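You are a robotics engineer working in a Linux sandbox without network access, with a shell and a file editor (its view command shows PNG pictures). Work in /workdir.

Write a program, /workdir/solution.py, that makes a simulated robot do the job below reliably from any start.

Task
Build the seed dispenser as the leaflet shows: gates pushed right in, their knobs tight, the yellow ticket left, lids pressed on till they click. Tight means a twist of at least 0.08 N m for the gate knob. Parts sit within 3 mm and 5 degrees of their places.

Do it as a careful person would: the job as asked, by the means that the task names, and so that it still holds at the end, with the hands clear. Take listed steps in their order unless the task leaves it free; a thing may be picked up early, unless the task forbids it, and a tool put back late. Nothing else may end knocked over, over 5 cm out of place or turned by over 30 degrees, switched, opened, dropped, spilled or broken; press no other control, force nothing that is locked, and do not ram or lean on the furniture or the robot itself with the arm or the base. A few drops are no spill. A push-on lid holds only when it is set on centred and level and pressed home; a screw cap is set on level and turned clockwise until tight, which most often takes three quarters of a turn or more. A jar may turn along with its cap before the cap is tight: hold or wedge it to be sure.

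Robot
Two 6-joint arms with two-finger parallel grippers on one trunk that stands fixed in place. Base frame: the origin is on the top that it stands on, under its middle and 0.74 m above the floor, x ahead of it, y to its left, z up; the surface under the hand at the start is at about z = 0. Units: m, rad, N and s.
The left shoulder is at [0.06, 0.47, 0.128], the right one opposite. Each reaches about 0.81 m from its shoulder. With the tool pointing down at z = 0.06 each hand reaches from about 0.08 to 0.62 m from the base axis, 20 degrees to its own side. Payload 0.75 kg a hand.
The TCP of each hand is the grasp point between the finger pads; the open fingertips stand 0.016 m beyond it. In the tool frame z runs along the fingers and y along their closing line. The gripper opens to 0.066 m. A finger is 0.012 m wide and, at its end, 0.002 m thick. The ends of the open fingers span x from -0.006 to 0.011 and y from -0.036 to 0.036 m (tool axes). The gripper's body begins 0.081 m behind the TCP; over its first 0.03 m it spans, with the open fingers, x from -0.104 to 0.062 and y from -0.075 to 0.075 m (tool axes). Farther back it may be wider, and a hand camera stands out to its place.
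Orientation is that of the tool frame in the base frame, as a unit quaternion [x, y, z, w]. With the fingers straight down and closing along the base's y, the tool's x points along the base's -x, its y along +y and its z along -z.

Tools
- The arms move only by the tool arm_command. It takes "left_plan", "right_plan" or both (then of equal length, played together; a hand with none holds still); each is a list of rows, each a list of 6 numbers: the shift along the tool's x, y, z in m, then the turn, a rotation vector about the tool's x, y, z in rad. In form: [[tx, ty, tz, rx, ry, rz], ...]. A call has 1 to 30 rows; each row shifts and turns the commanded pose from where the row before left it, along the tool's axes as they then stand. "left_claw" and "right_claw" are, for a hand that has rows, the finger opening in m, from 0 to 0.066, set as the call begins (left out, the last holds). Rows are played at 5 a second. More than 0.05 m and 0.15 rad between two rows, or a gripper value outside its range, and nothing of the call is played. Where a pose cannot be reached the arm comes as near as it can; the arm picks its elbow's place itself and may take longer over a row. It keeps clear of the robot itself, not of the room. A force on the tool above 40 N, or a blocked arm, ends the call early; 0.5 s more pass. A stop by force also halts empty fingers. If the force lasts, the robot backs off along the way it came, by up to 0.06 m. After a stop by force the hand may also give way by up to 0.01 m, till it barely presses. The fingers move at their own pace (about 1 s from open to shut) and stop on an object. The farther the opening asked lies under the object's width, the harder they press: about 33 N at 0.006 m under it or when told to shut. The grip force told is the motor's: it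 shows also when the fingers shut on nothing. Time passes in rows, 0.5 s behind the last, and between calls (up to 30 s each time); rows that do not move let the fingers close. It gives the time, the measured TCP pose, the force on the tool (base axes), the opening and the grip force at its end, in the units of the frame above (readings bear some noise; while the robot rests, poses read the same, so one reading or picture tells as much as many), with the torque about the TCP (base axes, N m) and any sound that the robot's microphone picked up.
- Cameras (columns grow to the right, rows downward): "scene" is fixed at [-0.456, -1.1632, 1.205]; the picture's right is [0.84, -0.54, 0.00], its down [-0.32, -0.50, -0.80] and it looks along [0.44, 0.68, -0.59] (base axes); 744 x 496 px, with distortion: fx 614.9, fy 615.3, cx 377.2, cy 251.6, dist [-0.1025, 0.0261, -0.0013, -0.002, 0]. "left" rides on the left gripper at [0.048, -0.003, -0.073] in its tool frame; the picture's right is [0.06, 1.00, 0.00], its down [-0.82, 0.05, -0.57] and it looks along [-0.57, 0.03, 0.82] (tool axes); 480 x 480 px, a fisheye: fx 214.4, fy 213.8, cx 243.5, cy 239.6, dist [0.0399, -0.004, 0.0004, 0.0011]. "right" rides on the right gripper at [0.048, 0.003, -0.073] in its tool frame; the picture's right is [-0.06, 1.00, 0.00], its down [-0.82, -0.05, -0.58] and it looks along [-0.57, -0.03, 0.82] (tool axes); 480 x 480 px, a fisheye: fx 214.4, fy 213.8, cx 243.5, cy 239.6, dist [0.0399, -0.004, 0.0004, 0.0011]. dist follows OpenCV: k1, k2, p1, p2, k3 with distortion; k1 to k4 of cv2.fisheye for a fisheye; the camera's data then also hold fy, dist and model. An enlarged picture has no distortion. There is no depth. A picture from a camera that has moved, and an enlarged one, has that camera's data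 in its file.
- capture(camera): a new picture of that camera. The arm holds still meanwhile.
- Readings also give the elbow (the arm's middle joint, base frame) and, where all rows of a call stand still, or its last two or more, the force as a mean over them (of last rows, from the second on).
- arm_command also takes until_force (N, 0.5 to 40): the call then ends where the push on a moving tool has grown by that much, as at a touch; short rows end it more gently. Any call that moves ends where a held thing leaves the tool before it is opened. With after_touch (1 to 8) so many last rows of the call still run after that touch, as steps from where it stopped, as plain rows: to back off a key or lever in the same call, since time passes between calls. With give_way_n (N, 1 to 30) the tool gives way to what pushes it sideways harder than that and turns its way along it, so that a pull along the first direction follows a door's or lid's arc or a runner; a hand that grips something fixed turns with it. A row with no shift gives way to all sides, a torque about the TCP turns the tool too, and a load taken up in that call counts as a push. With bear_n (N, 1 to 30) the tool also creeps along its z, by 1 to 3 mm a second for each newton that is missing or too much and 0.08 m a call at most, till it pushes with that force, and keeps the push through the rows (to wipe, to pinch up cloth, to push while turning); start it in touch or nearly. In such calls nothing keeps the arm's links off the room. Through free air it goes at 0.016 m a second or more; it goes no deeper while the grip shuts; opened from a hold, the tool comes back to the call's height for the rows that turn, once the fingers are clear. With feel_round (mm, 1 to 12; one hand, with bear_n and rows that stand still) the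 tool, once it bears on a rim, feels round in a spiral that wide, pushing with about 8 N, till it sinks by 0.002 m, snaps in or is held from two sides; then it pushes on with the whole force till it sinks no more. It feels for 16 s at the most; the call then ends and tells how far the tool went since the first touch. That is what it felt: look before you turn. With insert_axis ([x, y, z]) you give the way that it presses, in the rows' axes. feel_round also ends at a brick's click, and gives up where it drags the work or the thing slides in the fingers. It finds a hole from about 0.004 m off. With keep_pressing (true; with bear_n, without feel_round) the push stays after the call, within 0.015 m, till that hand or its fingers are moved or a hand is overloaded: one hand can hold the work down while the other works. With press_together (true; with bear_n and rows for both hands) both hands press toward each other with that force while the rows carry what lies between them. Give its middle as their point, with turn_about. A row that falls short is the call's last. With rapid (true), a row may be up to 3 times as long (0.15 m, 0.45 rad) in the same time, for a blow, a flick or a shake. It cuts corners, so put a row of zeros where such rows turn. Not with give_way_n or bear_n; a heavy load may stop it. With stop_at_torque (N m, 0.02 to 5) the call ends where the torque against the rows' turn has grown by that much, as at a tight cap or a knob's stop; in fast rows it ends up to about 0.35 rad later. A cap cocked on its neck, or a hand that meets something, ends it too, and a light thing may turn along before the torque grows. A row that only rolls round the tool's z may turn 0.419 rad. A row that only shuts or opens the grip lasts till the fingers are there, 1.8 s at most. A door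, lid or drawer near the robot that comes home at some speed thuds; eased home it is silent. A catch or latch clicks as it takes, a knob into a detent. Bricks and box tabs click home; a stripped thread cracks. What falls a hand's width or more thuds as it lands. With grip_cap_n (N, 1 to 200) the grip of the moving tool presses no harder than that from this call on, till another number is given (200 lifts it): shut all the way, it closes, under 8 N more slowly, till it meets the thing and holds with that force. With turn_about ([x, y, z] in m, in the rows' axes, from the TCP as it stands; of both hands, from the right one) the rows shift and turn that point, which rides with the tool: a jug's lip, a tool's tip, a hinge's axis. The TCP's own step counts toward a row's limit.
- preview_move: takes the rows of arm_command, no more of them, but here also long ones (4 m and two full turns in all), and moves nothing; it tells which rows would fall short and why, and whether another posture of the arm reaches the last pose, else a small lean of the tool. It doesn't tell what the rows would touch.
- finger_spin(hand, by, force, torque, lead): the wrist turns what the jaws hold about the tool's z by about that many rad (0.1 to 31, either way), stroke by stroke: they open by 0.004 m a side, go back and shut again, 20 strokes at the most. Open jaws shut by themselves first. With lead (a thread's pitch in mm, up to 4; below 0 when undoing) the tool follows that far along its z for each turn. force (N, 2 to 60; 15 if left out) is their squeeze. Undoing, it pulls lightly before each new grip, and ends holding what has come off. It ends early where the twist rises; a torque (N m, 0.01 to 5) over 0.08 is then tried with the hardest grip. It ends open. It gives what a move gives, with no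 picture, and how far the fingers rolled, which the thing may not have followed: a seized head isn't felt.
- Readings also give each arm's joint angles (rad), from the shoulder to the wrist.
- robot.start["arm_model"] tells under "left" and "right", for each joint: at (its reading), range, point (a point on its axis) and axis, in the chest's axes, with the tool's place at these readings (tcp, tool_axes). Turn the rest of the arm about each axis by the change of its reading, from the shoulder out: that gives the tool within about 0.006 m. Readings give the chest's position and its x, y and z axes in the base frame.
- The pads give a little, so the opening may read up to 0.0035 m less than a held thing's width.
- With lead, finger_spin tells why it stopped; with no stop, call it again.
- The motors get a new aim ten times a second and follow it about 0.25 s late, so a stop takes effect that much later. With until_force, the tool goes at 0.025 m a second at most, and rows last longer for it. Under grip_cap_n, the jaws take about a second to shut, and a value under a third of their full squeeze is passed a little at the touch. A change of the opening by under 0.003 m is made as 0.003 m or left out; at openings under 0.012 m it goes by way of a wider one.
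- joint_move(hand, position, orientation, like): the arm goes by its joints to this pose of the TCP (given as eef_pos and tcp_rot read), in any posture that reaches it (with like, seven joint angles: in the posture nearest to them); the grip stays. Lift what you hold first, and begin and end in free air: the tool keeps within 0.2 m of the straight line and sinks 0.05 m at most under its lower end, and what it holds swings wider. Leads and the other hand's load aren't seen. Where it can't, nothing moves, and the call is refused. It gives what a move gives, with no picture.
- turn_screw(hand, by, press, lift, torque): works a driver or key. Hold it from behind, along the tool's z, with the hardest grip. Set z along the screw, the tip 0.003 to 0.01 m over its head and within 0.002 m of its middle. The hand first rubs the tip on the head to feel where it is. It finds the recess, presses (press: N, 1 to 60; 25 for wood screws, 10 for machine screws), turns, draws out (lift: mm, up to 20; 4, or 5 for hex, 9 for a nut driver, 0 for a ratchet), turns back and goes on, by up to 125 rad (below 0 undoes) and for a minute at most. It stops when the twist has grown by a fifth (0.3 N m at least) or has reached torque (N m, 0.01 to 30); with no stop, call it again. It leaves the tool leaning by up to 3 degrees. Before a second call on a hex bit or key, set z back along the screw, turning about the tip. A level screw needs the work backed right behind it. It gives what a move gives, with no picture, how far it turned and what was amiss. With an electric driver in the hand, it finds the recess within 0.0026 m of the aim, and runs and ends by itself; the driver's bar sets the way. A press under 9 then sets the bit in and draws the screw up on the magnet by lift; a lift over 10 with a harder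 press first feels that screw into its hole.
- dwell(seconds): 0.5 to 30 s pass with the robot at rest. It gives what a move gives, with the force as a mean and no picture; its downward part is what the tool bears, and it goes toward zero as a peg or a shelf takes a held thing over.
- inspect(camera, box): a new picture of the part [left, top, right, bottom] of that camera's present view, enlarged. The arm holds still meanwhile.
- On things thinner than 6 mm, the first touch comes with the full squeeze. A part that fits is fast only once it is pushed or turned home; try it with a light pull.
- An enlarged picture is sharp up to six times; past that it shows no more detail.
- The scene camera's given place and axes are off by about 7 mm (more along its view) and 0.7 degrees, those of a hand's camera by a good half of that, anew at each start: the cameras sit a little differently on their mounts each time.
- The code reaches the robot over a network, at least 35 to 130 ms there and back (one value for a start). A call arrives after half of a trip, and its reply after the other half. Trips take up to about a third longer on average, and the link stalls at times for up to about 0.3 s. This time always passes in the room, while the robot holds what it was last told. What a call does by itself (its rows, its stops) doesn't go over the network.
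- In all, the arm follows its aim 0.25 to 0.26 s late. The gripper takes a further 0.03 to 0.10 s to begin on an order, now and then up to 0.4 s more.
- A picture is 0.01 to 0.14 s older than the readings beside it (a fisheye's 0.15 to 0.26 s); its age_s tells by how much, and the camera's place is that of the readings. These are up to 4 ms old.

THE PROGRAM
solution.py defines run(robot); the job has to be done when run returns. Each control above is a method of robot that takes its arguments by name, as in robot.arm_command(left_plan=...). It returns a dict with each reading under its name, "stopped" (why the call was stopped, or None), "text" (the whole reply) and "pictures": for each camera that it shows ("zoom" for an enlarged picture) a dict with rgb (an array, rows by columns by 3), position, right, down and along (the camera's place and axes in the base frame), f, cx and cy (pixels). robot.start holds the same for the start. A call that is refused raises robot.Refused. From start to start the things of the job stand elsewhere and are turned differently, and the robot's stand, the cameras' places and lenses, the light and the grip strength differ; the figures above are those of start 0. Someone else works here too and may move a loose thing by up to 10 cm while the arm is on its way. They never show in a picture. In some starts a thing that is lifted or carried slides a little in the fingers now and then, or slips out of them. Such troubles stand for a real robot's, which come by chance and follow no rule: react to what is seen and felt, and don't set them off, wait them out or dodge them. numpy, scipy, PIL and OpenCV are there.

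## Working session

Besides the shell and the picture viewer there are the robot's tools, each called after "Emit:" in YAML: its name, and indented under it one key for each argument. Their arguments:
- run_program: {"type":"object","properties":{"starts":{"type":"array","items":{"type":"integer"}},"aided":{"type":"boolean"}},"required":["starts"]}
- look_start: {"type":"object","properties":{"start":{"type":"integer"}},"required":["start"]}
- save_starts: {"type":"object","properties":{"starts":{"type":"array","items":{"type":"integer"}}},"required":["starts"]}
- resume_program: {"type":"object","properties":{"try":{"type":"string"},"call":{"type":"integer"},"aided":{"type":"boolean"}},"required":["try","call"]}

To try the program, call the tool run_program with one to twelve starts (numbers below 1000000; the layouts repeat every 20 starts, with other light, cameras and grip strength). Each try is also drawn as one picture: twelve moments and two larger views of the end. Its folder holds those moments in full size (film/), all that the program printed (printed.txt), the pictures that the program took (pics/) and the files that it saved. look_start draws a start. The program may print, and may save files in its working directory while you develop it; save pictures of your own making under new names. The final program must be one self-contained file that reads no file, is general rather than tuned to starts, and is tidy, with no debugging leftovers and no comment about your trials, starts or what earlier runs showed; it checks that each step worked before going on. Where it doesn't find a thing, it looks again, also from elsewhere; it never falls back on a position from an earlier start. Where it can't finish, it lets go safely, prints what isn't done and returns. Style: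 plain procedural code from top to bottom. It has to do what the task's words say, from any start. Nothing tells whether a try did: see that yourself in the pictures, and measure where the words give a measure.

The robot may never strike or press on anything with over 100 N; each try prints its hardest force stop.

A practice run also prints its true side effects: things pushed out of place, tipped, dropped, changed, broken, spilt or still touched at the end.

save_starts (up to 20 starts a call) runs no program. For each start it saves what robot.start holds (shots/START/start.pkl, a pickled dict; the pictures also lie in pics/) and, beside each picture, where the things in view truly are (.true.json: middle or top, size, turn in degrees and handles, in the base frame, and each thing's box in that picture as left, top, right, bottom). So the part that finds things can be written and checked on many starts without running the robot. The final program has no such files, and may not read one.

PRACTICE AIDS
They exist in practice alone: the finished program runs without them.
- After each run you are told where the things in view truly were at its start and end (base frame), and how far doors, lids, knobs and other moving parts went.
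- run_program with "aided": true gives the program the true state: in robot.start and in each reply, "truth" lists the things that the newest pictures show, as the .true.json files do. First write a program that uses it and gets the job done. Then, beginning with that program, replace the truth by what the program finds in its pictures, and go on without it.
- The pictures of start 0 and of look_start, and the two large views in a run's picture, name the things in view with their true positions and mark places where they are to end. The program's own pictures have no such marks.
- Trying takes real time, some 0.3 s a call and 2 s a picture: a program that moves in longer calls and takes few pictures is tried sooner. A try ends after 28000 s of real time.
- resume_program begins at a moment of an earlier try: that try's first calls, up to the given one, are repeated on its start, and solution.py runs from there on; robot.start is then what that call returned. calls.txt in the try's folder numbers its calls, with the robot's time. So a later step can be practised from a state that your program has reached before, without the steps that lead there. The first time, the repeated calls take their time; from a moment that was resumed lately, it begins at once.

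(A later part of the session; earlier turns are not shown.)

```bash
cd /workdir; cat src/c_kin.py src/e_belief.py src/f_move.py
```

```text
# ---------------------------------------------------------------- the arms' kinematics

HANDS = ("left", "right")
SHOULDER = {"left": np.array([0.06, 0.47, 0.128]), "right": np.array([0.06, -0.47, 0.128])}
MIRROR = {"left": np.array([-1, 1, 1, -1, 1, -1]), "right": np.ones(6)}
UPPER_ARM, FOREARM, WRIST = np.array([0.05955, 0, 0.3]), 0.3, 0.1997
LINKS = np.array([[0, 0, 0], [0, 0, 0], UPPER_ARM, [0, 0, FOREARM], [0, 0, 0], [0, 0, 0]])
AXES = np.eye(3)[[2, 1, 1, 2, 1, 2]]
LOWEST = np.array([-2.95, -1.75, 0.45, -2.95, -1.75, -2.95])
HIGHEST = np.array([2.95, 1.17, 2.9, 2.95, 2.14, 2.95])


def arm_frames(hand, q):
    """The tool's pose at the joint angles q, and the place and axis of each joint."""
    R, at = np.eye(3), SHOULDER[hand]
    places, axes = [], []
    for link, axis, sign, angle in zip(LINKS, AXES, MIRROR[hand], q):
        at = at + R @ link
        places.append(at)
        axes.append(R @ axis * sign)
        R = R @ turn(axis * sign * angle)
    T = np.eye(4)
    T[:3, :3], T[:3, 3] = R, at + WRIST * R[:, 2]
    return T, np.array(places), np.array(axes)


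def tool_at(hand, q):
    return arm_frames(hand, q)[0]


def jacobian(hand, q):
    """How the tool moves (base axes) with each joint."""
    T, places, axes = arm_frames(hand, q)
    return np.vstack([np.cross(axes, T[:3, 3] - places).T, axes.T])


def postures(hand, T):
    """The joint angles that put the tool at each of the poses T with the wrist bent down; nan where there are none."""
    x, y, z = (T[:, :3, 3] - WRIST * T[:, :3, 2] - SHOULDER[hand]).T
    upper, lean = np.linalg.norm(UPPER_ARM), np.arctan2(UPPER_ARM[0], UPPER_ARM[2])
    cosine = (x * x + y * y + z * z - upper ** 2 - FOREARM ** 2) / (2 * upper * FOREARM)
    bend, waist = np.arccos(cosine.clip(-1, 1)), np.arctan2(y, x)
    shoulder = np.arctan2(np.hypot(x, y), z) - np.arctan2(FOREARM * np.sin(bend), upper + FOREARM * cosine) - lean
    c, s, down, out = np.cos(waist), np.sin(waist), np.cos(shoulder + bend + lean), np.sin(shoulder + bend + lean)
    M = np.array([[c * down, s * down, -out], [-s, c, 0 * c], [c * out, s * out, down]]).transpose(2, 0, 1) @ T[:, :3, :3]
    q = MIRROR[hand] * np.array([waist, shoulder, bend + lean, np.arctan2(M[:, 1, 2], M[:, 0, 2]),
                                 np.arccos(M[:, 2, 2].clip(-1, 1)), np.arctan2(M[:, 2, 1], -M[:, 2, 0])]).T
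    q[(np.abs(cosine) > 1) | (q < LOWEST).any(1) | (q > HIGHEST).any(1) | (q[:, 4] < 0.25)] = np.nan
    return q


def joints_for(hand, T):
    q = postures(hand, T[None])[0]
    return None if np.isnan(q[0]) else q


def read_joints(reply, hand):
    """The joint angles of a reply, refined by its finer reading of the tool's place."""
    q = np.array(reply[hand + "_joint angles"])[[0, 1, 3, 4, 5, 6]]
    J = jacobian(hand, q)[:3]
    miss = reply[hand + "_eef_pos"] - tool_at(hand, q)[:3, 3]
    return q + J.T @ np.linalg.solve(J @ J.T + 0.01 * np.eye(3), miss)


def camera_pose(picture):
    u, _, v = np.linalg.svd(np.c_[picture["right"], picture["down"], picture["along"]])
    C = np.eye(4)
    C[:3, :3], C[:3, 3] = u @ v, picture["position"]
    return C


def pointing(x, y, z, yaw=0.0, tilt=0.0):
    """A tool pose with the fingers down, closing along y and the camera in front, turned by yaw and
    then tilted about the closing line so that the fingers point away from the camera's side."""
    return pose(x, y, z, yaw, 180 - tilt)


def weight_on_joints(hand, q):
    """Roughly the torque that the arm's own weight puts on each joint."""
    T, places, axes = arm_frames(hand, q)
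    torque = np.zeros(6)
    for weight, at, joints in ((8, places[1:3].mean(0), 2), (7, places[2:4].mean(0), 3), (9, places[3] + 0.07 * T[:3, 2], 6)):
        arm = at - places[:joints]
        torque[:joints] += weight * (arm[:, 0] * axes[:joints, 1] - arm[:, 1] * axes[:joints, 0])
    return torque


# ---------------------------------------------------------------- what is known about where things are
#
# One Kalman filter holds the arms' errors, the cameras' places and every part's pose in the frame of what
# carries it (the table, a hand or another part). Each entry has six uncertain numbers.

state = SimpleNamespace()
DRIFT = spread(0.8, 0.25)


class Trouble(Exception):
    """A step did not go as it should. After the message come the names of things that have gone astray."""


def believe(name, parent, value, cov):
    """Starts a new estimate, independent of all others."""
    if name not in state.slot:
        state.slot[name] = slice(len(state.cov), len(state.cov) + 6)
        state.cov = np.pad(state.cov, (0, 6))
    slot = state.slot[name]
    state.cov[slot, :] = state.cov[:, slot] = 0
    state.cov[slot, slot] = cov
    state.value[name], state.parent[name] = value, parent


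def loosen(name, cov):
    state.cov[state.slot[name], state.slot[name]] += cov


def start_beliefs(robot):
    state.robot, state.reply = robot, robot.start
    state.slot, state.value, state.parent, state.cov = {}, {}, {}, np.zeros((0, 0))
    state.q, state.aim, state.looked_from, state.way, state.droop, state.grip = {}, {}, {}, {}, {}, {}
    state.unsure, state.astray, state.doubts, state.clicked = set(HANDS), set(), [], False
    state.parked = {hand: False for hand in HANDS}
    state.things, state.mounted, state.furniture = [], {("foot", 0): "foot"}, [(POLE, np.eye(4))]
    state.lens = {hand: {key: robot.start["pictures"][hand][key] for key in ("f", "fy", "cx", "cy", "dist")} for hand in HANDS}
    for hand in HANDS:
        state.q[hand] = state.aim[hand] = state.looked_from[hand] = read_joints(robot.start, hand)
        state.way[hand] = state.droop[hand] = np.zeros(6)
        mount = inv(tool_at(hand, state.q[hand])) @ camera_pose(robot.start["pictures"][hand])
        believe(hand + " offsets", None, np.zeros(6), np.eye(6) * (1.5 * DEG) ** 2)
        believe(hand + " sag", None, np.zeros(6), np.diag(np.array([0.01, 0.25, 0.35, 1, 1, 0.01]) * DEG) ** 2)
        believe(hand + " base", None, pose(*SHOULDER[hand]), spread(2, 0.3))
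        believe(hand + " drift", None, np.eye(4), DRIFT)
        believe(hand + " camera", hand, mount, spread(3.5, 0.6))
        believe(hand + " fingers", hand, np.eye(4), spread((2, 0.3, 1), (0.3, 1, 0.3)))
    refresh()


def true_tool(hand, q):
    """Where the tool truly is when the joints read q."""
    T = tool_at(hand, q + state.value[hand + " offsets"] + state.value[hand + " sag"] * weight_on_joints(hand, q))
    T[:3, 3] -= SHOULDER[hand]
    return state.value[hand + " base"] @ T @ state.value[hand + " drift"]


def where(name):
    """A thing's believed pose in the base frame."""
    if name is None:
        return np.eye(4)
    if name in HANDS:
        return state.tool[name]
    return where(state.parent[name]) @ state.value[name]


def refresh():
    state.tool = {hand: true_tool(hand, state.q[hand]) for hand in HANDS}


def dependence(name):
    """How a thing's pose (as a motion in the base frame) depends on the filter's numbers."""
    if name is None:
        return np.zeros((6, len(state.cov)))
    if name not in HANDS:
        J = dependence(state.parent[name])
        J[:, state.slot[name]] = adjoint(where(name))
        return J
    J = dependence(None)
    _, places, axes = arm_frames(name, state.q[name])
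    J[:, state.slot[name + " offsets"]] = np.vstack([np.cross(places, axes).T, axes.T])
    J[:, state.slot[name + " sag"]] = J[:, state.slot[name + " offsets"]] * weight_on_joints(name, state.q[name])
    J[:, state.slot[name + " base"]] = adjoint(state.value[name + " base"])
    J[:, state.slot[name + " drift"]] = adjoint(where(name))
    return J


def relative(name, other):
    """How a thing's pose against another's depends on the filter's numbers, and its covariance (own axes)."""
    H = adjoint(inv(where(name))) @ (dependence(name) - dependence(other))
    return H, H @ state.cov @ H.T


def let_drift():
    """What is left of an arm's error after calibration changes as the arm moves."""
    for hand in HANDS:
        moved = np.linalg.norm((state.q[hand] - state.looked_from[hand]) * [1, 1, 1, 0.6, 0.6, 0.4])
        if moved < 1e-3:
            continue
        kept = 0.99 * np.exp(-0.5 * (moved / 0.35) ** 2)
        name = hand + " drift"
        state.value[name] = twist(kept * untwist(state.value[name]))
        state.cov[state.slot[name], :] *= kept
        state.cov[:, state.slot[name]] *= kept
        loosen(name, (1 - kept ** 2) * DRIFT)
        state.looked_from[hand] = state.q[hand]
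    refresh()


def absorb(H, information, pull):
    """Takes in a measurement of H times the filter's numbers, given as its information matrix and vector."""
    PH = state.cov @ H.T
    gain = PH @ np.linalg.inv(np.eye(6) + information @ H @ PH)
    change = gain @ pull
    state.cov -= gain @ information @ PH.T
    state.cov = (state.cov + state.cov.T) / 2
    for name, slot in state.slot.items():
        value = state.value[name]
        state.value[name] = value + change[slot] if value.ndim == 1 else value @ twist(change[slot])
    refresh()


def carried_by(name, carrier):
    while name is not None and name != carrier:
        name = state.parent.get(name)
    return name == carrier


def held_in(hand):
    return [name for name in state.things if state.parent[name] == hand]


def opening_of(hand):
    return state.reply[hand + "_opening"]


def hand_bodies(T, opening):
    return [(FINGERS[s], T @ pose(0, s * opening / 2)) for s in SIDES] + [(PALM, T)]


def link_bodies(hand, q):
    _, places, axes = arm_frames(hand, q)
    bodies = []
    for start, end in ((places[1], places[2]), (places[2], places[3])):
        along = (end - start) / np.linalg.norm(end - start)
        T = pose(*start)
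        T[:3, :3] = np.c_[np.cross(axes[1], along), axes[1], along]
        bodies.append((ARM_LINK, T))
    return bodies


def arm_bodies(hand):
    return hand_bodies(where(hand), opening_of(hand)) + link_bodies(hand, state.q[hand])


def thing_bodies(but=()):
    return [(MODELS[kind_of(name)], where(name)) for name in state.things if name not in but]


def other_hand(hand):
    return HANDS[1 - HANDS.index(hand)]


# ---------------------------------------------------------------- moving

# How far a joint's command goes before the joint turns back.
FRICTION = np.array([0.08, 0, 0.15, 0.15, 0.15, 0.15]) * DEG
# How far a joint hangs below its command for each N m that it bears, by what it last did.
SAG_LIFTING, SAG_RESTING, SAG_LOWERING = 0.25 * DEG, 0.12 * DEG, 0.05 * DEG
PARKED = {"left": pointing(0.27, 0.42, 0.26), "right": pointing(0.25, -0.36, 0.26)}


def note(reply):
    state.reply = reply
    state.clicked = state.clicked or any(sound in reply["text"] for sound in ("click", "snap"))
    for hand in HANDS:
        state.q[hand] = read_joints(reply, hand)
    refresh()
    return reply


def joints_to(hand, T):
    """The joint readings at which the tool is truly at T, or None if it is out of reach."""
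    wanted = T
    for attempt in range(3):
        q = joints_for(hand, wanted)
        if q is None:
            return None
        wanted = wanted @ inv(true_tool(hand, q)) @ T
    return joints_for(hand, wanted)


def reach_for(hand, T):
    q = joints_to(hand, T)
    if q is None:
        raise Trouble("the %s arm can't reach where it has to" % hand)
    return q


def span(hand, a, b):
    """How far the tool's far ends move between two sets of joint angles."""
    d = untwist(inv(tool_at(hand, a)) @ tool_at(hand, b))
    return max(np.linalg.norm(d[:3]), 0.25 * np.linalg.norm(d[3:]), 0.25 * np.abs(b - a).max())


def subdivide(hand, path, step):
    points = [path[0]]
    for end in path[1:]:
        start = points[-1]
        middle = (start + end) / 2
        count = int(np.ceil((span(hand, start, middle) + span(hand, middle, end)) / step - 1e-6))
        points += [start + (end - start) * (k + 1) / count for k in range(count)]
    return points


def lose_aim(hand):
    """After a stop, or a move that the robot made by itself, its command is known only roughly."""
    state.aim[hand] = state.q[hand]
    state.unsure.add(hand)


def regain_aim(hand):
    if hand in state.unsure:
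        state.unsure.remove(hand)
        T, state.aim[hand] = tool_at(hand, state.q[hand]), state.q[hand]
        note(state.robot.joint_move(hand=hand, position=T[:3, 3].tolist(),
                                    orientation=Rotation.from_matrix(T[:3, :3]).as_quat().tolist()))


def send(hand, path, step=0.025, rest=0, claw=None):
    """Commands the arm along joint angles, at most step a row, and then rests for some rows."""
    poses = [tool_at(hand, q) for q in subdivide(hand, [state.aim[hand]] + list(path), step)]
    rows = [untwist(inv(a) @ b).tolist() for a, b in zip(poses, poses[1:])] + [[0.0] * 6] * max(rest, 2 - len(poses))
    for first in range(0, len(rows), 30):
        order = {hand + "_plan": rows[first:first + 30]}
        if claw is not None:
            order[hand + "_claw"] = float(np.clip(claw, 0, 0.066))
        if note(state.robot.arm_command(**order))["stopped"]:
            lose_aim(hand)
            raise Trouble("the %s arm was stopped: %s" % (hand, state.reply["stopped"]))
    state.aim[hand] = path[-1]


def set_claw(hand, opening):
    send(hand, [state.aim[hand]], rest=2, claw=opening)
    for attempt in range(4):
        before = opening_of(hand)
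        send(hand, [state.aim[hand]])
        if abs(opening_of(hand) - before) < 0.0004:
            break


def shoulder_slack(hand, way):
    """How far the shoulder's command has to go before the joint follows it down (way 1) or up (way -1)."""
    sag, load = (state.q[hand] - state.aim[hand])[1], weight_on_joints(hand, state.q[hand])[1]
    return way * max(0, way * (sag - load * (SAG_LOWERING if way > 0 else 0.95 * SAG_LIFTING)))


def slack(hand, change):
    """What a change of the joints needs on top to get over their friction."""
    way = np.sign(change) * (np.abs(change) > np.array([0.02, 0.1, 0.02, 0.02, 0.02, 0.02]) * DEG)
    extra = np.where(way != state.way[hand], way * FRICTION, 0)
    state.way[hand] = np.where(way != 0, way, state.way[hand])
    extra[1] = shoulder_slack(hand, way[1])
    return extra


def nudge(hand, T, point=(0, 0, 0)):
    """Moves the command by as much as a point of the tool is off its place at the true pose T.
    The shoulder turns back only with a jerk, so the other joints make small moves of that kind for it."""
    here = where(hand)
    skewed = untwist(inv(here) @ T)[3:]
    U = here @ twist(np.r_[0, 0, 0, 0.7 * skewed * max(0, 1 - 0.25 * DEG / (np.linalg.norm(skewed) + 1e-9))])
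    U[:3, 3] += carry(T, point) - carry(U, point)
    change = reach_for(hand, U) - reach_for(hand, here)
    if abs(change[1]) < 0.4 * DEG and abs(shoulder_slack(hand, np.sign(change[1]))) > 0.7 * DEG:
        J = jacobian(hand, state.q[hand])
        J = np.vstack([J[:3] - skew(here[:3, :3] @ point) @ J[3:], 0.06 * J[3:]])
        change = np.linalg.lstsq(J * [1, 0, 1, 1, 1, 1], J @ change, rcond=None)[0]
    send(hand, [state.aim[hand] + change + slack(hand, change)], 0.01)


def steer(hand, T, point=(0, 0, 0), within=1.0, tries=5):
    """Brings a point of the tool to within so many mm of its place at the pose T."""
    for attempt in range(tries):
        if np.abs(carry(T, point) - carry(where(hand), point)).max() < within * MM:
            break
        nudge(hand, T, point)


def glide(hand, T, step=0.012, rest=0):
    """A straight move to the true pose T."""
    start = where(hand)
    change = untwist(inv(start) @ T)
    count = max(1, int(np.ceil(max(np.linalg.norm(change[:3]), 0.25 * np.linalg.norm(change[3:])) / step)))
    path = [reach_for(hand, start @ twist(change * k / count)) for k in range(count + 1)]
    offset = state.aim[hand] - path[0] + slack(hand, path[-1] - path[0])
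    send(hand, [q + offset for q in path[1:]], 0.03, rest)


def relax(hand):
    """Takes the push off the arm, so that it doesn't spring when the fingers open."""
    sag = SAG_RESTING * weight_on_joints(hand, state.q[hand]) * [0, 1, 1, 0, 0, 0]
    send(hand, [state.q[hand] + state.droop[hand] - sag], 0.006)


def raised(T, height):
    return pose(0, 0, height) @ T


def backed(T, distance):
    return T @ pose(0, 0, -distance)


# ---------------------------------------------------------------- keeping clear

def as_obstacles(bodies):
    """Bodies with the bounds that make a quick first test."""
    return {"bodies": [(model, inv(T)) for model, T in bodies],
            "low": np.array([carry(T, corners_of(model)).min(0) for model, T in bodies]),
            "high": np.array([carry(T, corners_of(model)).max(0) for model, T in bodies])}


def obstacles_for(hand, but=(), other_arm=True, extra=()):
    """All that a hand must not meet."""
    bodies = thing_bodies(list(but) + held_in(hand)) + state.furniture + state.unknown + list(extra)
    return as_obstacles(bodies + (arm_bodies(other_hand(hand)) if other_arm else []))


def some_points(model):
    return model["points"][::max(1, len(model["points"]) // 200)]


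def gap_to(model, points, enough):
    points = points[((points > model["low"] - enough) & (points < model["high"] + enough)).all(1)]
    return (model["planes"][:, :, :3] @ points.T + model["planes"][:, :, 3:]).max(1).min() if len(points) else enough


def clearance(bodies, obstacles, enough=0.02, floor=True):
    """The least gap between some bodies and the obstacles or the table, told up to enough."""
    least = enough
    for model, T in bodies:
        points = carry(T, some_points(model))
        least = min(least, points[:, 2].min() if floor else least)
        near = (obstacles["low"] < points.max(0) + enough).all(1) & (obstacles["high"] > points.min(0) - enough).all(1)
        for k in np.flatnonzero(near):
            other, back = obstacles["bodies"][k]
            least = min(least, gap_to(other, carry(back, points), enough),
                        gap_to(model, carry(inv(back @ T), some_points(other)), enough))
    return least


def arm_clearance(hand, q, obstacles, opening=None):
    T = true_tool(hand, q)
    bodies = hand_bodies(T, opening_of(hand) if opening is None else opening) + link_bodies(hand, q)
    return clearance(bodies + [(MODELS[kind_of(name)], T @ state.value[name]) for name in held_in(hand)], obstacles, 0.03)


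def lifted(q, angle):
    """The same posture with the upper arm drawn back, which raises the hand and brings it in."""
    return (q + np.array([0, -1, 0.25, 0, 0.5, 0]) * angle).clip(LOWEST, HIGHEST)


def straightened(path, free):
    """A path without its needless corners, and without its start."""
    if len(path) < 2:
        return []
    farthest = next((k for k in range(len(path) - 1, 1, -1) if free(path[0], path[k])), 1)
    return [path[farthest]] + straightened(path[farthest:], free)


def wander(start, goal, free):
    """A way between two postures, found by growing a random tree from each, or None."""
    dice, trees = np.random.default_rng(0), ([[start]], [[goal]])
    for count in range(500):
        grown, other = trees[count % 2], trees[1 - count % 2]
        target = lifted(dice.normal((start + goal) / 2, 0.5), 0.3).clip(LOWEST + [0, 0, 0.2, 0, 2.2, 0], HIGHEST)
        way = min(grown, key=lambda w: np.linalg.norm(w[-1] - target))
        q = way[-1] + (target - way[-1]) * min(1, dice.uniform(0.1, 0.5) / np.linalg.norm(target - way[-1]))
        if free(way[-1], q):
            grown.append(way + [q])
            back = min(other, key=lambda w: np.linalg.norm(w[-1] - q))
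            if free(q, back[-1]):
                whole = (grown[-1] + back[::-1])[::-1 if count % 2 else 1]
                return straightened(whole, free)
    return None


def find_path(hand, goal):
    """Joint angles by which the arm gets to the goal in free air, or None."""
    start, obstacles = state.q[hand], obstacles_for(hand)
    ends = [(true_tool(hand, q)[:3, 3], arm_clearance(hand, q, obstacles)) for q in (start, goal)]

    def free(a, b):
        for q in subdivide(hand, [a, b], 0.015)[1:]:
            at = true_tool(hand, q)[:3, 3]
            needed = min([0.024] + [0.7 * gap + 0.12 * np.linalg.norm(at - end) - 0.001 for end, gap in ends])
            if arm_clearance(hand, q, obstacles) < needed:
                return False
        return True

    def ways_out(q):
        ways = []
        for back, up in ((0, 0), (0.06, 0), (0.13, 0), (0, 0.07), (0, 0.14)):
            first = joints_for(hand, raised(backed(tool_at(hand, q), back), up)) if back or up else q
            if first is not None and free(q, first):
                for angle in (0, 0.1, 0.2, 0.35, 0.5, 0.7, 0.9):
                    if not free(first, lifted(first, angle)):
                        break
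                    ways.append((3 * (back + up) + angle, [first, lifted(first, angle)]))
        return ways

    if free(start, goal):
        return [goal]
    pairs = [(a + b, out, home) for (a, out), (b, home) in product(ways_out(start), ways_out(goal))]
    for _, out, home in sorted(pairs, key=lambda pair: pair[0])[:150]:
        if free(out[-1], home[-1]):
            return out + home[::-1] + [goal]
    return wander(start, goal, free)


def travel(hand, T, claw=None, rest=2):
    """Takes the tool through free air to the true pose T."""
    regain_aim(hand)
    goal = reach_for(hand, T)
    path = find_path(hand, goal)
    if path is None and not state.parked[other_hand(hand)]:
        park(other_hand(hand))
        path = find_path(hand, goal)
    if path is None:
        raise Trouble("the %s arm has no free way" % hand)
    state.parked[hand] = False
    path = subdivide(hand, [state.q[hand]] + path, 0.028)
    last = path[max(0, len(path) - 2)]
    path = path[:-1] + [last + (goal - last) * share for share in (0.6, 0.9, 1)]
    send(hand, [q - np.where(q < before, SAG_LIFTING, SAG_LOWERING) * weight_on_joints(hand, q) * [0, 1, 1, 0, 0, 0]
                for before, q in zip(path, path[1:])], 0.035, rest, claw)
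    state.way[hand] = np.sign(goal - last)
    state.droop[hand] = (goal - state.q[hand]) * [0, 0, 0, 1, 1, 1]
    if rest and span(hand, goal, state.q[hand]) > 0.03:
        raise Trouble("the %s arm is held up" % hand)


def park(hand):
    if not state.parked[hand]:
        state.parked[hand] = True
        travel(hand, PARKED[hand], rest=0)
        state.parked[hand] = True
```

```bash
cd /workdir; cat src/d_edge.py src/g_look.py
```

```text
# ---------------------------------------------------------------- fitting models to pictures

def project(view, points):
    return points[..., :2] / points[..., 2:] * view["f"] + [view["cx"], view["cy"]]


def prepare(picture):
    """Adds the picture's tones, stretched in the shadows, and the grain of their slopes."""
    view = dict(picture)
    view["tone"] = cv2.GaussianBlur(np.log(picture["rgb"].astype(np.float32) + 40), (0, 0), 0.7)
    slope = np.linalg.norm(view["tone"][:, 2:] - view["tone"][:, :-2], axis=2) / 2
    view["grain"] = max(0.003, float(np.median(slope)))
    return view


def sight(view, model, T, blockers=(), margin=3):
    """The model's visible crease points at the pose T (camera frame), with their picture normals and
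    how far they move along these for a small motion of the model."""
    X = carry(T, model["points"])
    X[:, 2] = X[:, 2].clip(0.005)
    uv = project(view, X)
    size = view["rgb"].shape[1::-1]
    index = np.flatnonzero((X[:, 2] > 0.01) & (uv > margin).all(1) & (uv < np.subtract(size, margin + 1)).all(1))
    index = index[~hidden(model["points"][index], inv(T)[:3, 3], model["opaque"])]
    for other, U in blockers:
        back = inv(U)
        index = index[~hidden(carry(back, X[index]), back[:3, 3], other["opaque"])]
    X, uv = X[index], uv[index]
    way = model["tangents"][index] @ T[:3, :3].T
    flat = way[:, :2] - X[:, :2] / X[:, 2:] * way[:, 2:]
    length = np.linalg.norm(flat, axis=1) + 1e-9
    normal = np.c_[-flat[:, 1], flat[:, 0]] / length[:, None]
    pull = np.c_[normal, -(normal * X[:, :2]).sum(1) / X[:, 2]] * (view["f"] / X[:, 2:]) @ T[:3, :3]
    return {"index": index, "uv": uv, "normal": normal, "weight": length.clip(0, 1),
            "J": np.c_[pull, np.cross(model["points"][index], pull)]}


def edges_along(view, uv, normal, reach):
    """For each point, the strength (0 to 1) and exact offset of the picture's edges along its normal."""
    steps = np.arange(-reach - 2, reach + 3, dtype=np.float32)
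    side = np.c_[normal[:, 1], -normal[:, 0]]
    slopes = []
    for aside in (-3, -1.5, 0, 1.5, 3):
        at = (uv + aside * side)[:, None, :] + steps[None, :, None] * normal[:, None, :]
        line = cv2.remap(view["tone"], at.astype(np.float32), None, cv2.INTER_LINEAR, borderMode=cv2.BORDER_REPLICATE)
        slopes.append((line[:, 2:] - line[:, :-2]) / 2)
    slope = np.linalg.norm(sum(slopes), axis=2) / 5
    uneven = np.linalg.norm(slopes[0] + slopes[1] - slopes[3] - slopes[4], axis=2) / 4
    before, here, after = slope[:, :-2], slope[:, 1:-1], slope[:, 2:]
    clean = (here - uneven[:, 1:-1] - 0.5 * view["grain"]).clip(0)
    strength = np.where((here > before) & (here >= after), clean ** 2 / (clean ** 2 + (3 * view["grain"]) ** 2), 0)
    strength *= 0.6 + 0.4 * here / (here + 0.1)
    if "unexplained" in view:
        at = uv[:, None, :] + steps[None, 2:-2, None] * normal[:, None, :]
        strength *= cv2.remap(view["unexplained"], at.astype(np.float32), None, cv2.INTER_LINEAR)
    offset = steps[2:-2] + (0.5 * (after - before) / np.maximum(2 * here - before - after, 1e-6)).clip(-0.5, 0.5)
    return strength, offset


def gather(views, model, T, blockers):
    """sight() for several views, whose entry 'eye' is the camera's pose in the frame of T."""
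    return [sight(v, model, inv(v["eye"]) @ T, [(m, inv(v["eye"]) @ U) for m, U in blockers]) for v in views]


def measure(views, seen, reach):
    found = [edges_along(v, s["uv"], s["normal"], reach) for v, s in zip(views, seen) if len(s["uv"])]
    weight = np.concatenate([s["weight"] for s in seen])
    return np.vstack([f[0] for f in found]) * weight[:, None], np.vstack([f[1] for f in found]), weight


def attraction(strength, offset, width):
    """For each place along a point's normal: how well the best edge nearby suits, and where it is."""
    span = int(2.5 * width) + 1
    size = strength.shape[1]
    padded = np.pad(strength, ((0, 0), (span, span)))
    where = np.pad(offset, ((0, 0), (span, span)))
    best, power, target = np.zeros_like(strength), np.zeros_like(strength), np.zeros_like(offset)
    for k in range(2 * span + 1):
        value = padded[:, k:k + size] * np.float32(np.exp(-0.5 * ((k - span) / width) ** 2))
        better = value > best
        best = np.where(better, value, best)
        power = np.where(better, padded[:, k:k + size], power)
        target = np.where(better, where[:, k:k + size], target)
    return power, target


def settle(A, strength, offset, z, widths, keep, centre=0):
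    """Moves many guesses z (whitened pose changes) to their nearest fits; the best come first."""
    rows = np.arange(len(A))
    reach = strength.shape[1] // 2
    outer = (A[:, :, None] * A[:, None, :]).reshape(len(A), -1)
    share = min(1.0, 60 / len(A))
    for width, count in zip(widths, keep):
        power, target = attraction(strength, offset, width)
        for step in range(5):
            s = z @ A.T
            cell = np.rint(s + reach).astype(int).clip(0, 2 * reach)
            aim = target[rows, cell]
            w = power[rows, cell] * np.exp(-0.5 * ((aim - s) / width) ** 2) * share
            score = w.sum(1) - 0.25 * ((z + centre) ** 2).sum(1)
            if step in (0, 4):
                order = np.argsort(-score)[:count]
                z, w, aim, score = z[order], w[order], aim[order], score[order]
            if step < 4:
                w = w / width ** 2
                H = (w @ outer).reshape(len(z), A.shape[1], -1) + np.eye(A.shape[1])
                z = np.linalg.solve(H, ((w * aim) @ A - centre)[:, :, None])[:, :, 0]
    return z, score, H[0]


def polish(views, model, T, prior, root, blockers):
    """The nearest fit to T, its covariance, and how much of the model it finds in the pictures."""
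    for widths in ((2.0, 1.2), (1.0, 0.7)):
        seen = gather(views, model, T, blockers)
        J = np.vstack([s["J"] for s in seen])
        if len(J) < 12:
            return {"pose": T, "cov": root @ root.T, "match": 0.0, "score": 0.0, "count": len(J)}
        strength, offset, weight = measure(views, seen, 6)
        centre = np.linalg.solve(root, untwist(inv(prior) @ T))
        z, score, H = settle(J @ root, strength, offset, np.zeros((1, 6)), widths, (1, 1), centre)
        T = T @ twist(root @ z[0])
    near = (strength * np.exp(-0.5 * (offset - (J @ root @ z[0])[:, None]) ** 2)).max(1)
    match = near.sum() / weight.sum()
    return {"pose": T, "cov": root @ np.linalg.inv(H) @ root.T, "match": match, "count": len(J),
            "score": 60 * match - 0.25 * ((centre + z[0]) ** 2).sum()}


def fit(views, model, prior, cov, blockers=()):
    """The model's pose that suits the pictures best, near a prior pose with the covariance cov (model axes)."""
    root = np.linalg.cholesky(cov + 1e-12 * np.eye(6))
    seen = gather(views, model, prior, blockers)
    total = sum(len(s["uv"]) for s in seen)
    if total < 12:
        return {"pose": prior, "cov": cov, "match": 0.0, "score": 0.0, "count": total}
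    dice = np.random.default_rng(0)
    for s in seen:
        chosen = dice.random(len(s["uv"])) < 400 / total
        s.update({key: value[chosen] for key, value in s.items()})
    A = np.vstack([s["J"] for s in seen]) @ root
    blur = np.percentile(np.linalg.norm(A, axis=1), 80)
    strength, offset, _ = measure(views, seen, int(np.clip(3 * blur, 6, 90)))
    width = float(np.clip(blur / 5, 1.5, 5))
    z = dice.normal(size=(5000 if blur > 4 else 300, 6)) * 1.2
    z[0] = 0
    z = settle(A.astype(np.float32), strength, offset, z.astype(np.float32), (width, 0.6 * width + 0.4, 1.2), (300, 100, 60))[0]
    starts = []
    for guess in z:
        if len(starts) < 3 and all(np.sqrt(np.mean((A @ (guess - other)) ** 2)) > 1.5 for other in starts):
            starts.append(guess)
    fits = [polish(views, model, prior @ twist(root @ guess), prior, root, blockers) for guess in starts]
    return max(fits, key=lambda f: f["score"])


def edge_maps(view, cell):
    """For eight directions, how near each place of the picture lies to an edge that runs that way.
    The maps are coarser than the picture by the factor cell."""
    shrink = max(1.0, cell / 2.5)
    tone = view["tone"]
    if shrink > 1:
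        tone = cv2.resize(tone, None, fx=1 / shrink, fy=1 / shrink, interpolation=cv2.INTER_AREA)
    gx, gy = cv2.Sobel(tone, cv2.CV_32F, 1, 0, scale=0.125), cv2.Sobel(tone, cv2.CV_32F, 0, 1, scale=0.125)
    xx, yy, xy = [cv2.GaussianBlur(p.sum(2), (0, 0), 0.8) for p in (gx * gx, gy * gy, gx * gy)]
    power = np.hypot(xx - yy, 2 * xy)
    angle = 0.5 * np.arctan2(2 * xy, xx - yy)
    strength = power / (power + max(0.025, 4 * view["grain"]) ** 2)
    if "unexplained" in view:
        strength *= cv2.resize(view["unexplained"], strength.shape[::-1], interpolation=cv2.INTER_AREA)
    radius = cell / shrink
    disc = cv2.getStructuringElement(cv2.MORPH_ELLIPSE, (2 * int(0.5 * radius + 0.5) + 1,) * 2)
    maps = []
    for k in range(8):
        near = cv2.dilate(strength * np.cos(angle - k * np.pi / 8) ** 16, disc)
        near = cv2.GaussianBlur(near, (0, 0), 0.6 * radius) - 0.6 * cv2.GaussianBlur(near, (0, 0), 4 * radius)
        maps.append(np.pad(near[1:-1, 1:-1], 1))
    return np.array(maps), shrink


def sweep(view, model, around, reach, turn, step):
    """Yields likely poses of a model, the best first, that is shifted by up to reach (along x and y) and
    turned by up to turn degrees from the pose around, staying on its level."""
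    back = inv(view["eye"])
    middle = carry(around, middle_of(model))
    depth = max(0.05, carry(back, middle * [1, 1, 0.5])[2])
    maps, shrink = edge_maps(view, step * view["f"] / depth)
    rows, columns = maps.shape[1:]
    grid = np.stack(np.meshgrid(*[np.arange(-r, r + step / 2, step) for r in np.ones(2) * reach]), -1)
    shifts = (grid.reshape(-1, 2) @ back[:3, :2].T).astype(np.float32)
    radius = np.percentile(np.linalg.norm((carry(around, model["points"]) - middle)[:, :2], axis=1), 80)
    count = int(np.ceil(turn * DEG * radius / (1.3 * step)))
    found = []
    wide = dict(view, f=1.0, cx=50.0, cy=50.0, rgb=np.empty((100, 100, 0)))
    for yaw in np.linspace(-turn, turn, 2 * count + 1):
        T = pose(*middle, yaw) @ pose(*-middle) @ around
        seen = sight(wide, model, back @ T)
        usable = np.flatnonzero(seen["weight"] > 0.4)
        if len(usable) < 8:
            continue
        chosen = usable[np.linspace(0, len(usable) - 1, min(len(usable), 130)).astype(int)]
        layer = np.rint(np.arctan2(seen["normal"][chosen, 1], seen["normal"][chosen, 0]) * 8 / np.pi).astype(int) % 8
        X = carry(back @ T, model["points"][seen["index"][chosen]]).astype(np.float32)
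        scale = np.float32(view["f"] / shrink) / (X[:, 2:] + shifts[:, 2]).clip(0.01)
        u = ((X[:, :1] + shifts[:, 0]) * scale + np.float32((view["cx"] + 0.5) / shrink)).clip(0, columns - 1)
        v = ((X[:, 1:2] + shifts[:, 1]) * scale + np.float32((view["cy"] + 0.5) / shrink)).clip(0, rows - 1)
        cells = (layer[:, None].astype(np.int32) * rows + v.astype(np.int32)) * columns + u.astype(np.int32)
        score = maps.ravel()[cells].mean(0).reshape(grid.shape[:2])
        for i, j in np.argwhere((score == cv2.dilate(score, np.ones((5, 5)))) & (score > 0.4 * score.max())):
            found.append((score[i, j], pose(*grid[i, j]) @ T))
    best = []
    for score, T in sorted(found, key=lambda f: -f[0])[:600]:
        if all(np.linalg.norm(untwist(inv(T) @ other) * [1, 1, 1, radius, radius, radius]) > 3 * step for other in best):
            best.append(T)
            yield T


# ---------------------------------------------------------------- looking

GOOD_MATCH = 0.35
SLIPPING = spread((4, 0.2, 4), (1, 6, 1))


def convinces(found):
    """Whether enough of a model's edges were found; of a large model a smaller share will do."""
    return found["count"] >= 20 and found["match"] > min(GOOD_MATCH, 0.22 + 3 / np.sqrt(found["count"]))


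def fisheye_pixels(hand, rays):
    lens = state.lens[hand]
    K = np.array([[lens["f"], 0, lens["cx"]], [0, lens["fy"], lens["cy"]], [0, 0, 1]])
    return cv2.fisheye.distortPoints(np.array([rays], float), K, np.array(lens["dist"], float))[0]


def photograph(hand, points, margin=0.06):
    """An enlarged picture that shows these points."""
    let_drift()
    X = carry(inv(where(hand + " camera")), points)
    rays = (X[:, :2] / X[:, 2:].clip(0.02)).clip(-1.9, 1.9)
    middle = (rays.min(0) + rays.max(0)) / 2
    half = np.maximum((rays.max(0) - rays.min(0)) / 2 + margin, 0.12)
    a, b, c, d = fisheye_pixels(hand, middle + half * [(-1, -1), (1, -1), (-1, 1), (1, 1)])
    window = np.clip([max(a[0], c[0]), max(a[1], b[1]), min(b[0], d[0]), min(c[1], d[1])], [0, 0, 20, 20], [460, 460, 480, 480])
    window[2:] = np.maximum(window[2:], window[:2] + 20)
    view = prepare(state.robot.inspect(camera=hand, box=[int(round(v)) for v in window])["pictures"]["zoom"])
    view["hand"] = hand
    return view


def outline_of(names):
    return np.vstack([carry(where(name), corners_of(MODELS[kind_of(name)])) for name in names])


def in_the_way(eye, model, T, bodies):
    """Those of the bodies that may hide some of a model from the eye."""
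    target = carry(T, middle_of(model)) - eye
    distance = np.linalg.norm(target)
    kept = []
    for other, U in bodies:
        centre = carry(U, middle_of(other)) - eye
        along = np.clip(centre @ target / distance ** 2, 0, 1)
        if np.linalg.norm(centre - along * target) < radius_of(other) + along * radius_of(model):
            kept.append((other, U))
    return kept


def blockers_for(view, model, T, but):
    hand = view["hand"]
    bodies = thing_bodies(but) + arm_bodies(hand)[:2] + arm_bodies(other_hand(hand))
    return in_the_way(where(hand + " camera")[:3, 3], model, T, bodies)


def body_of(names):
    """One model of several things, in the frame of the first."""
    if len(names) == 1:
        return MODELS[kind_of(names[0])]
    back = inv(where(names[0]))
    return merge([(MODELS[kind_of(name)], back @ where(name)) for name in names])


def placed(view):
    return dict(view, eye=where(view["hand"] + " camera"))


def fit_in(view, model, T, cov, blockers, start=None):
    """A fit to one picture, with what the picture alone tells. With a start, it looks no farther than that."""
    if start is None:
        found = fit([placed(view)], model, T, cov, blockers)
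    else:
        found = polish([placed(view)], model, start, T, np.linalg.cholesky(cov), blockers)
    information = np.linalg.inv(found["cov"]) - np.linalg.inv(cov)
    return dict(found, information=information, slope=np.linalg.solve(cov, untwist(inv(T) @ found["pose"])))


def accept(view, name, found, floor, centre):
    """Updates the beliefs by a fit, which is trusted to no better than the covariance floor about a point of the model."""
    change = untwist(inv(where(name)) @ found["pose"])
    about = adjoint(pose(*centre))
    soften = np.linalg.inv(np.eye(6) + found["information"] @ (about @ floor @ about.T + np.diag(0.05 * change) ** 2))
    absorb(relative(name, view["hand"] + " camera")[0], soften @ found["information"],
           soften @ (found["information"] @ change + found["slope"]))


def overlaps(model, T, but):
    """Whether a model at T would stand where a known thing stands."""
    standing = [name for name in state.things if name not in but and state.parent[name] is None]
    points = carry(T, (middle_of(model) + some_points(model) * 3) / 4)
    for other, U in state.furniture + [(MODELS[kind_of(name)], where(name)) for name in standing]:
        local = carry(inv(U), points)
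        if ((local > other["low"] - [0, 0, 0.1]) & (local < other["high"] + [0, 0, 0.1])).all(1).mean() > 0.1:
            return True
    return False


def without_known(view, but):
    """The same picture, in which the edges of the known things no longer count."""
    mask = np.ones(view["tone"].shape[:2], np.float32)
    for name in state.things:
        if name not in but:
            model, T = MODELS[kind_of(name)], where(name)
            for u, v in gather([placed(view)], model, T, blockers_for(view, model, T, list(but) + [name]))[0]["uv"]:
                cv2.circle(mask, (round(u), round(v)), 3, 0.2, -1)
    return dict(view, unexplained=mask)


def guesses(view, model, around, reach, turns, cov, but, most=6):
    """Fits of a model that is shifted along the table and turned on it from a pose, the best first.
    Unless the known things' edges are masked, places where these stand are left out."""
    eye = where(view["hand"] + " camera")
    fits = []
    likely = sweep(dict(view, eye=eye), model, around, reach, turns, step=min(0.004, max(0.002, radius_of(model) / 14)))
    for T in islice((T for T in likely if "unexplained" in view or not overlaps(model, T, but)), most):
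        found = fit_in(view, model, T, cov, blockers_for(view, model, T, but))
        facing = (~hidden(model["points"], carry(inv(T), eye[:3, 3]), model["opaque"])).sum()
        fits.append(dict(found, merit=found["match"] * min(1, found["count"] / max(1, 0.6 * facing))))
    return sorted(fits, key=lambda found: -found["merit"])


def sense(view, names, floor=spread(0.2, 0.2)):
    """Fits things, taken as one body, near where they are believed to be. Tells whether they are there."""
    model, T = body_of(names), where(names[0])
    cov = 1.5 * relative(names[0], view["hand"] + " camera")[1] + spread(0.3, 0.2)
    doubt = np.sqrt(np.trace(T[:2, :3] @ cov[:3, :3] @ T[:2, :3].T))
    if doubt > 0.012 and state.parent[names[0]] is None:
        limit = in_own_axes(T, spread((4, 4, 1000), (90, 90, 3)), middle_of(model))
        narrowed = np.linalg.inv(np.linalg.inv(cov) + np.linalg.inv(limit))
        found = (guesses(view, model, T, min(0.08, 2.5 * doubt), 8, narrowed, names) + [{"count": 0}])[0]
    else:
        found = fit_in(view, model, T, cov, blockers_for(view, model, T, names))
    if convinces(found):
        accept(view, names[0], found, floor, middle_of(model))
    return convinces(found)


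def about_pinch(name, cov):
    """A covariance about the pinch point, in the tool's axes, told in the axes of the held part."""
    A = adjoint(inv(PINCH @ state.value[name]))
    return A @ cov @ A.T


def leeway_of(name):
    """How far a part may have shifted unnoticed: a covariance, and poses into which it may have swung."""
    if state.parent[name] not in HANDS:
        return spread((0.1, 0.1, 4), 0.1) if kind_of(name) == "pane" else spread(3.5, 3), []
    pinch = where(state.parent[name]) @ inv(PINCH)
    return about_pinch(name, SLIPPING), [pinch @ pose(pitch=angle) @ inv(pinch) @ where(name) for angle in (-45, -30, -15, 15, 30, 45)]


def sense_together(views, name):
    """Fits a part to the pictures of both hands at once, which leaves less room for a false fit. If it suits
    them clearly better somewhere within its leeway, it has shifted. Tells whether it was seen."""
    def doubt(view):
        return 1.5 * relative(name, view["hand"] + " camera")[1] + spread(0.3, 0.2)

    def best_near(T, cov):
        T = fit([placed(view) for view in views], model, T, cov, blockers)["pose"]
        fits = [fit_in(view, model, T, spread(0.6, 0.4), blockers, T) for view in views]
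        return {"pose": T, "match": sum(f["match"] * f["count"] for f in fits) / max(20, sum(f["count"] for f in fits))}

    model, cov, seen = MODELS[kind_of(name)], min(map(doubt, views), key=np.trace), False
    blockers = [body for view in views for body in blockers_for(view, model, where(name), [name])]
    leeway, swings = leeway_of(name)
    best, shifted = best_near(where(name), cov), best_near(where(name), cov + leeway)
    if max(best["match"], shifted["match"]) < GOOD_MATCH + 0.05:
        shifted = max([shifted] + [best_near(T, cov + leeway) for T in swings], key=lambda found: found["match"])
    if shifted["match"] > max(GOOD_MATCH, 1.1 * best["match"] + 0.02):
        believe(name, state.parent[name], inv(where(state.parent[name])) @ shifted["pose"], cov + leeway / 9)
        best = shifted
    for view in views if best["match"] > 0.8 * GOOD_MATCH else ():
        found = fit_in(view, model, where(name), doubt(view), blockers, best["pose"])
        if convinces(found):
            accept(view, name, found, spread(0.2, 0.25), middle_of(model))
            seen = True
    return seen


def calibrate_fingers(hand):
    """Finds where the camera truly sits on the hand, by the fingers that it sees."""
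    for opening in (0.066, 0.03):
        set_claw(hand, opening)
        model, name = finger_creases(opening_of(hand)), hand + " fingers"
        view = photograph(hand, carry(where(name), model["points"]))
        for attempt in range(2):
            cov = relative(name, hand + " camera")[1] + spread(0.3, 0.2)
            found = fit_in(view, model, where(name), cov, ())
            if found["match"] > GOOD_MATCH:
                accept(view, name, found, spread(0.15, 0.15), (0, 0, 0))
    set_claw(hand, 0.066)


def viewpoints(hand, target, distance, tilt):
    """Reachable tool poses from which the hand's camera looks at a point past the fingers, the handiest first."""
    obstacles, found = obstacles_for(hand), []
    ahead = np.degrees(np.arctan2(*(target - SHOULDER[hand])[1::-1]))
    for lean in (0, 15, 30, 45, 60, 75):
        for aside in (0, -25, 25, -50, 50, -75, 75):
            T = pointing(*target, ahead + aside, lean) @ pose(-0.045, 0, 0.073 - distance)
            q = joints_to(hand, T)
            if q is not None and q[2] > 0.6 and arm_clearance(hand, q, obstacles) > 0.025:
                found.append((abs(lean - tilt) + 0.3 * abs(aside), T))
    return [T for _, T in sorted(found, key=lambda f: f[0])]
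```

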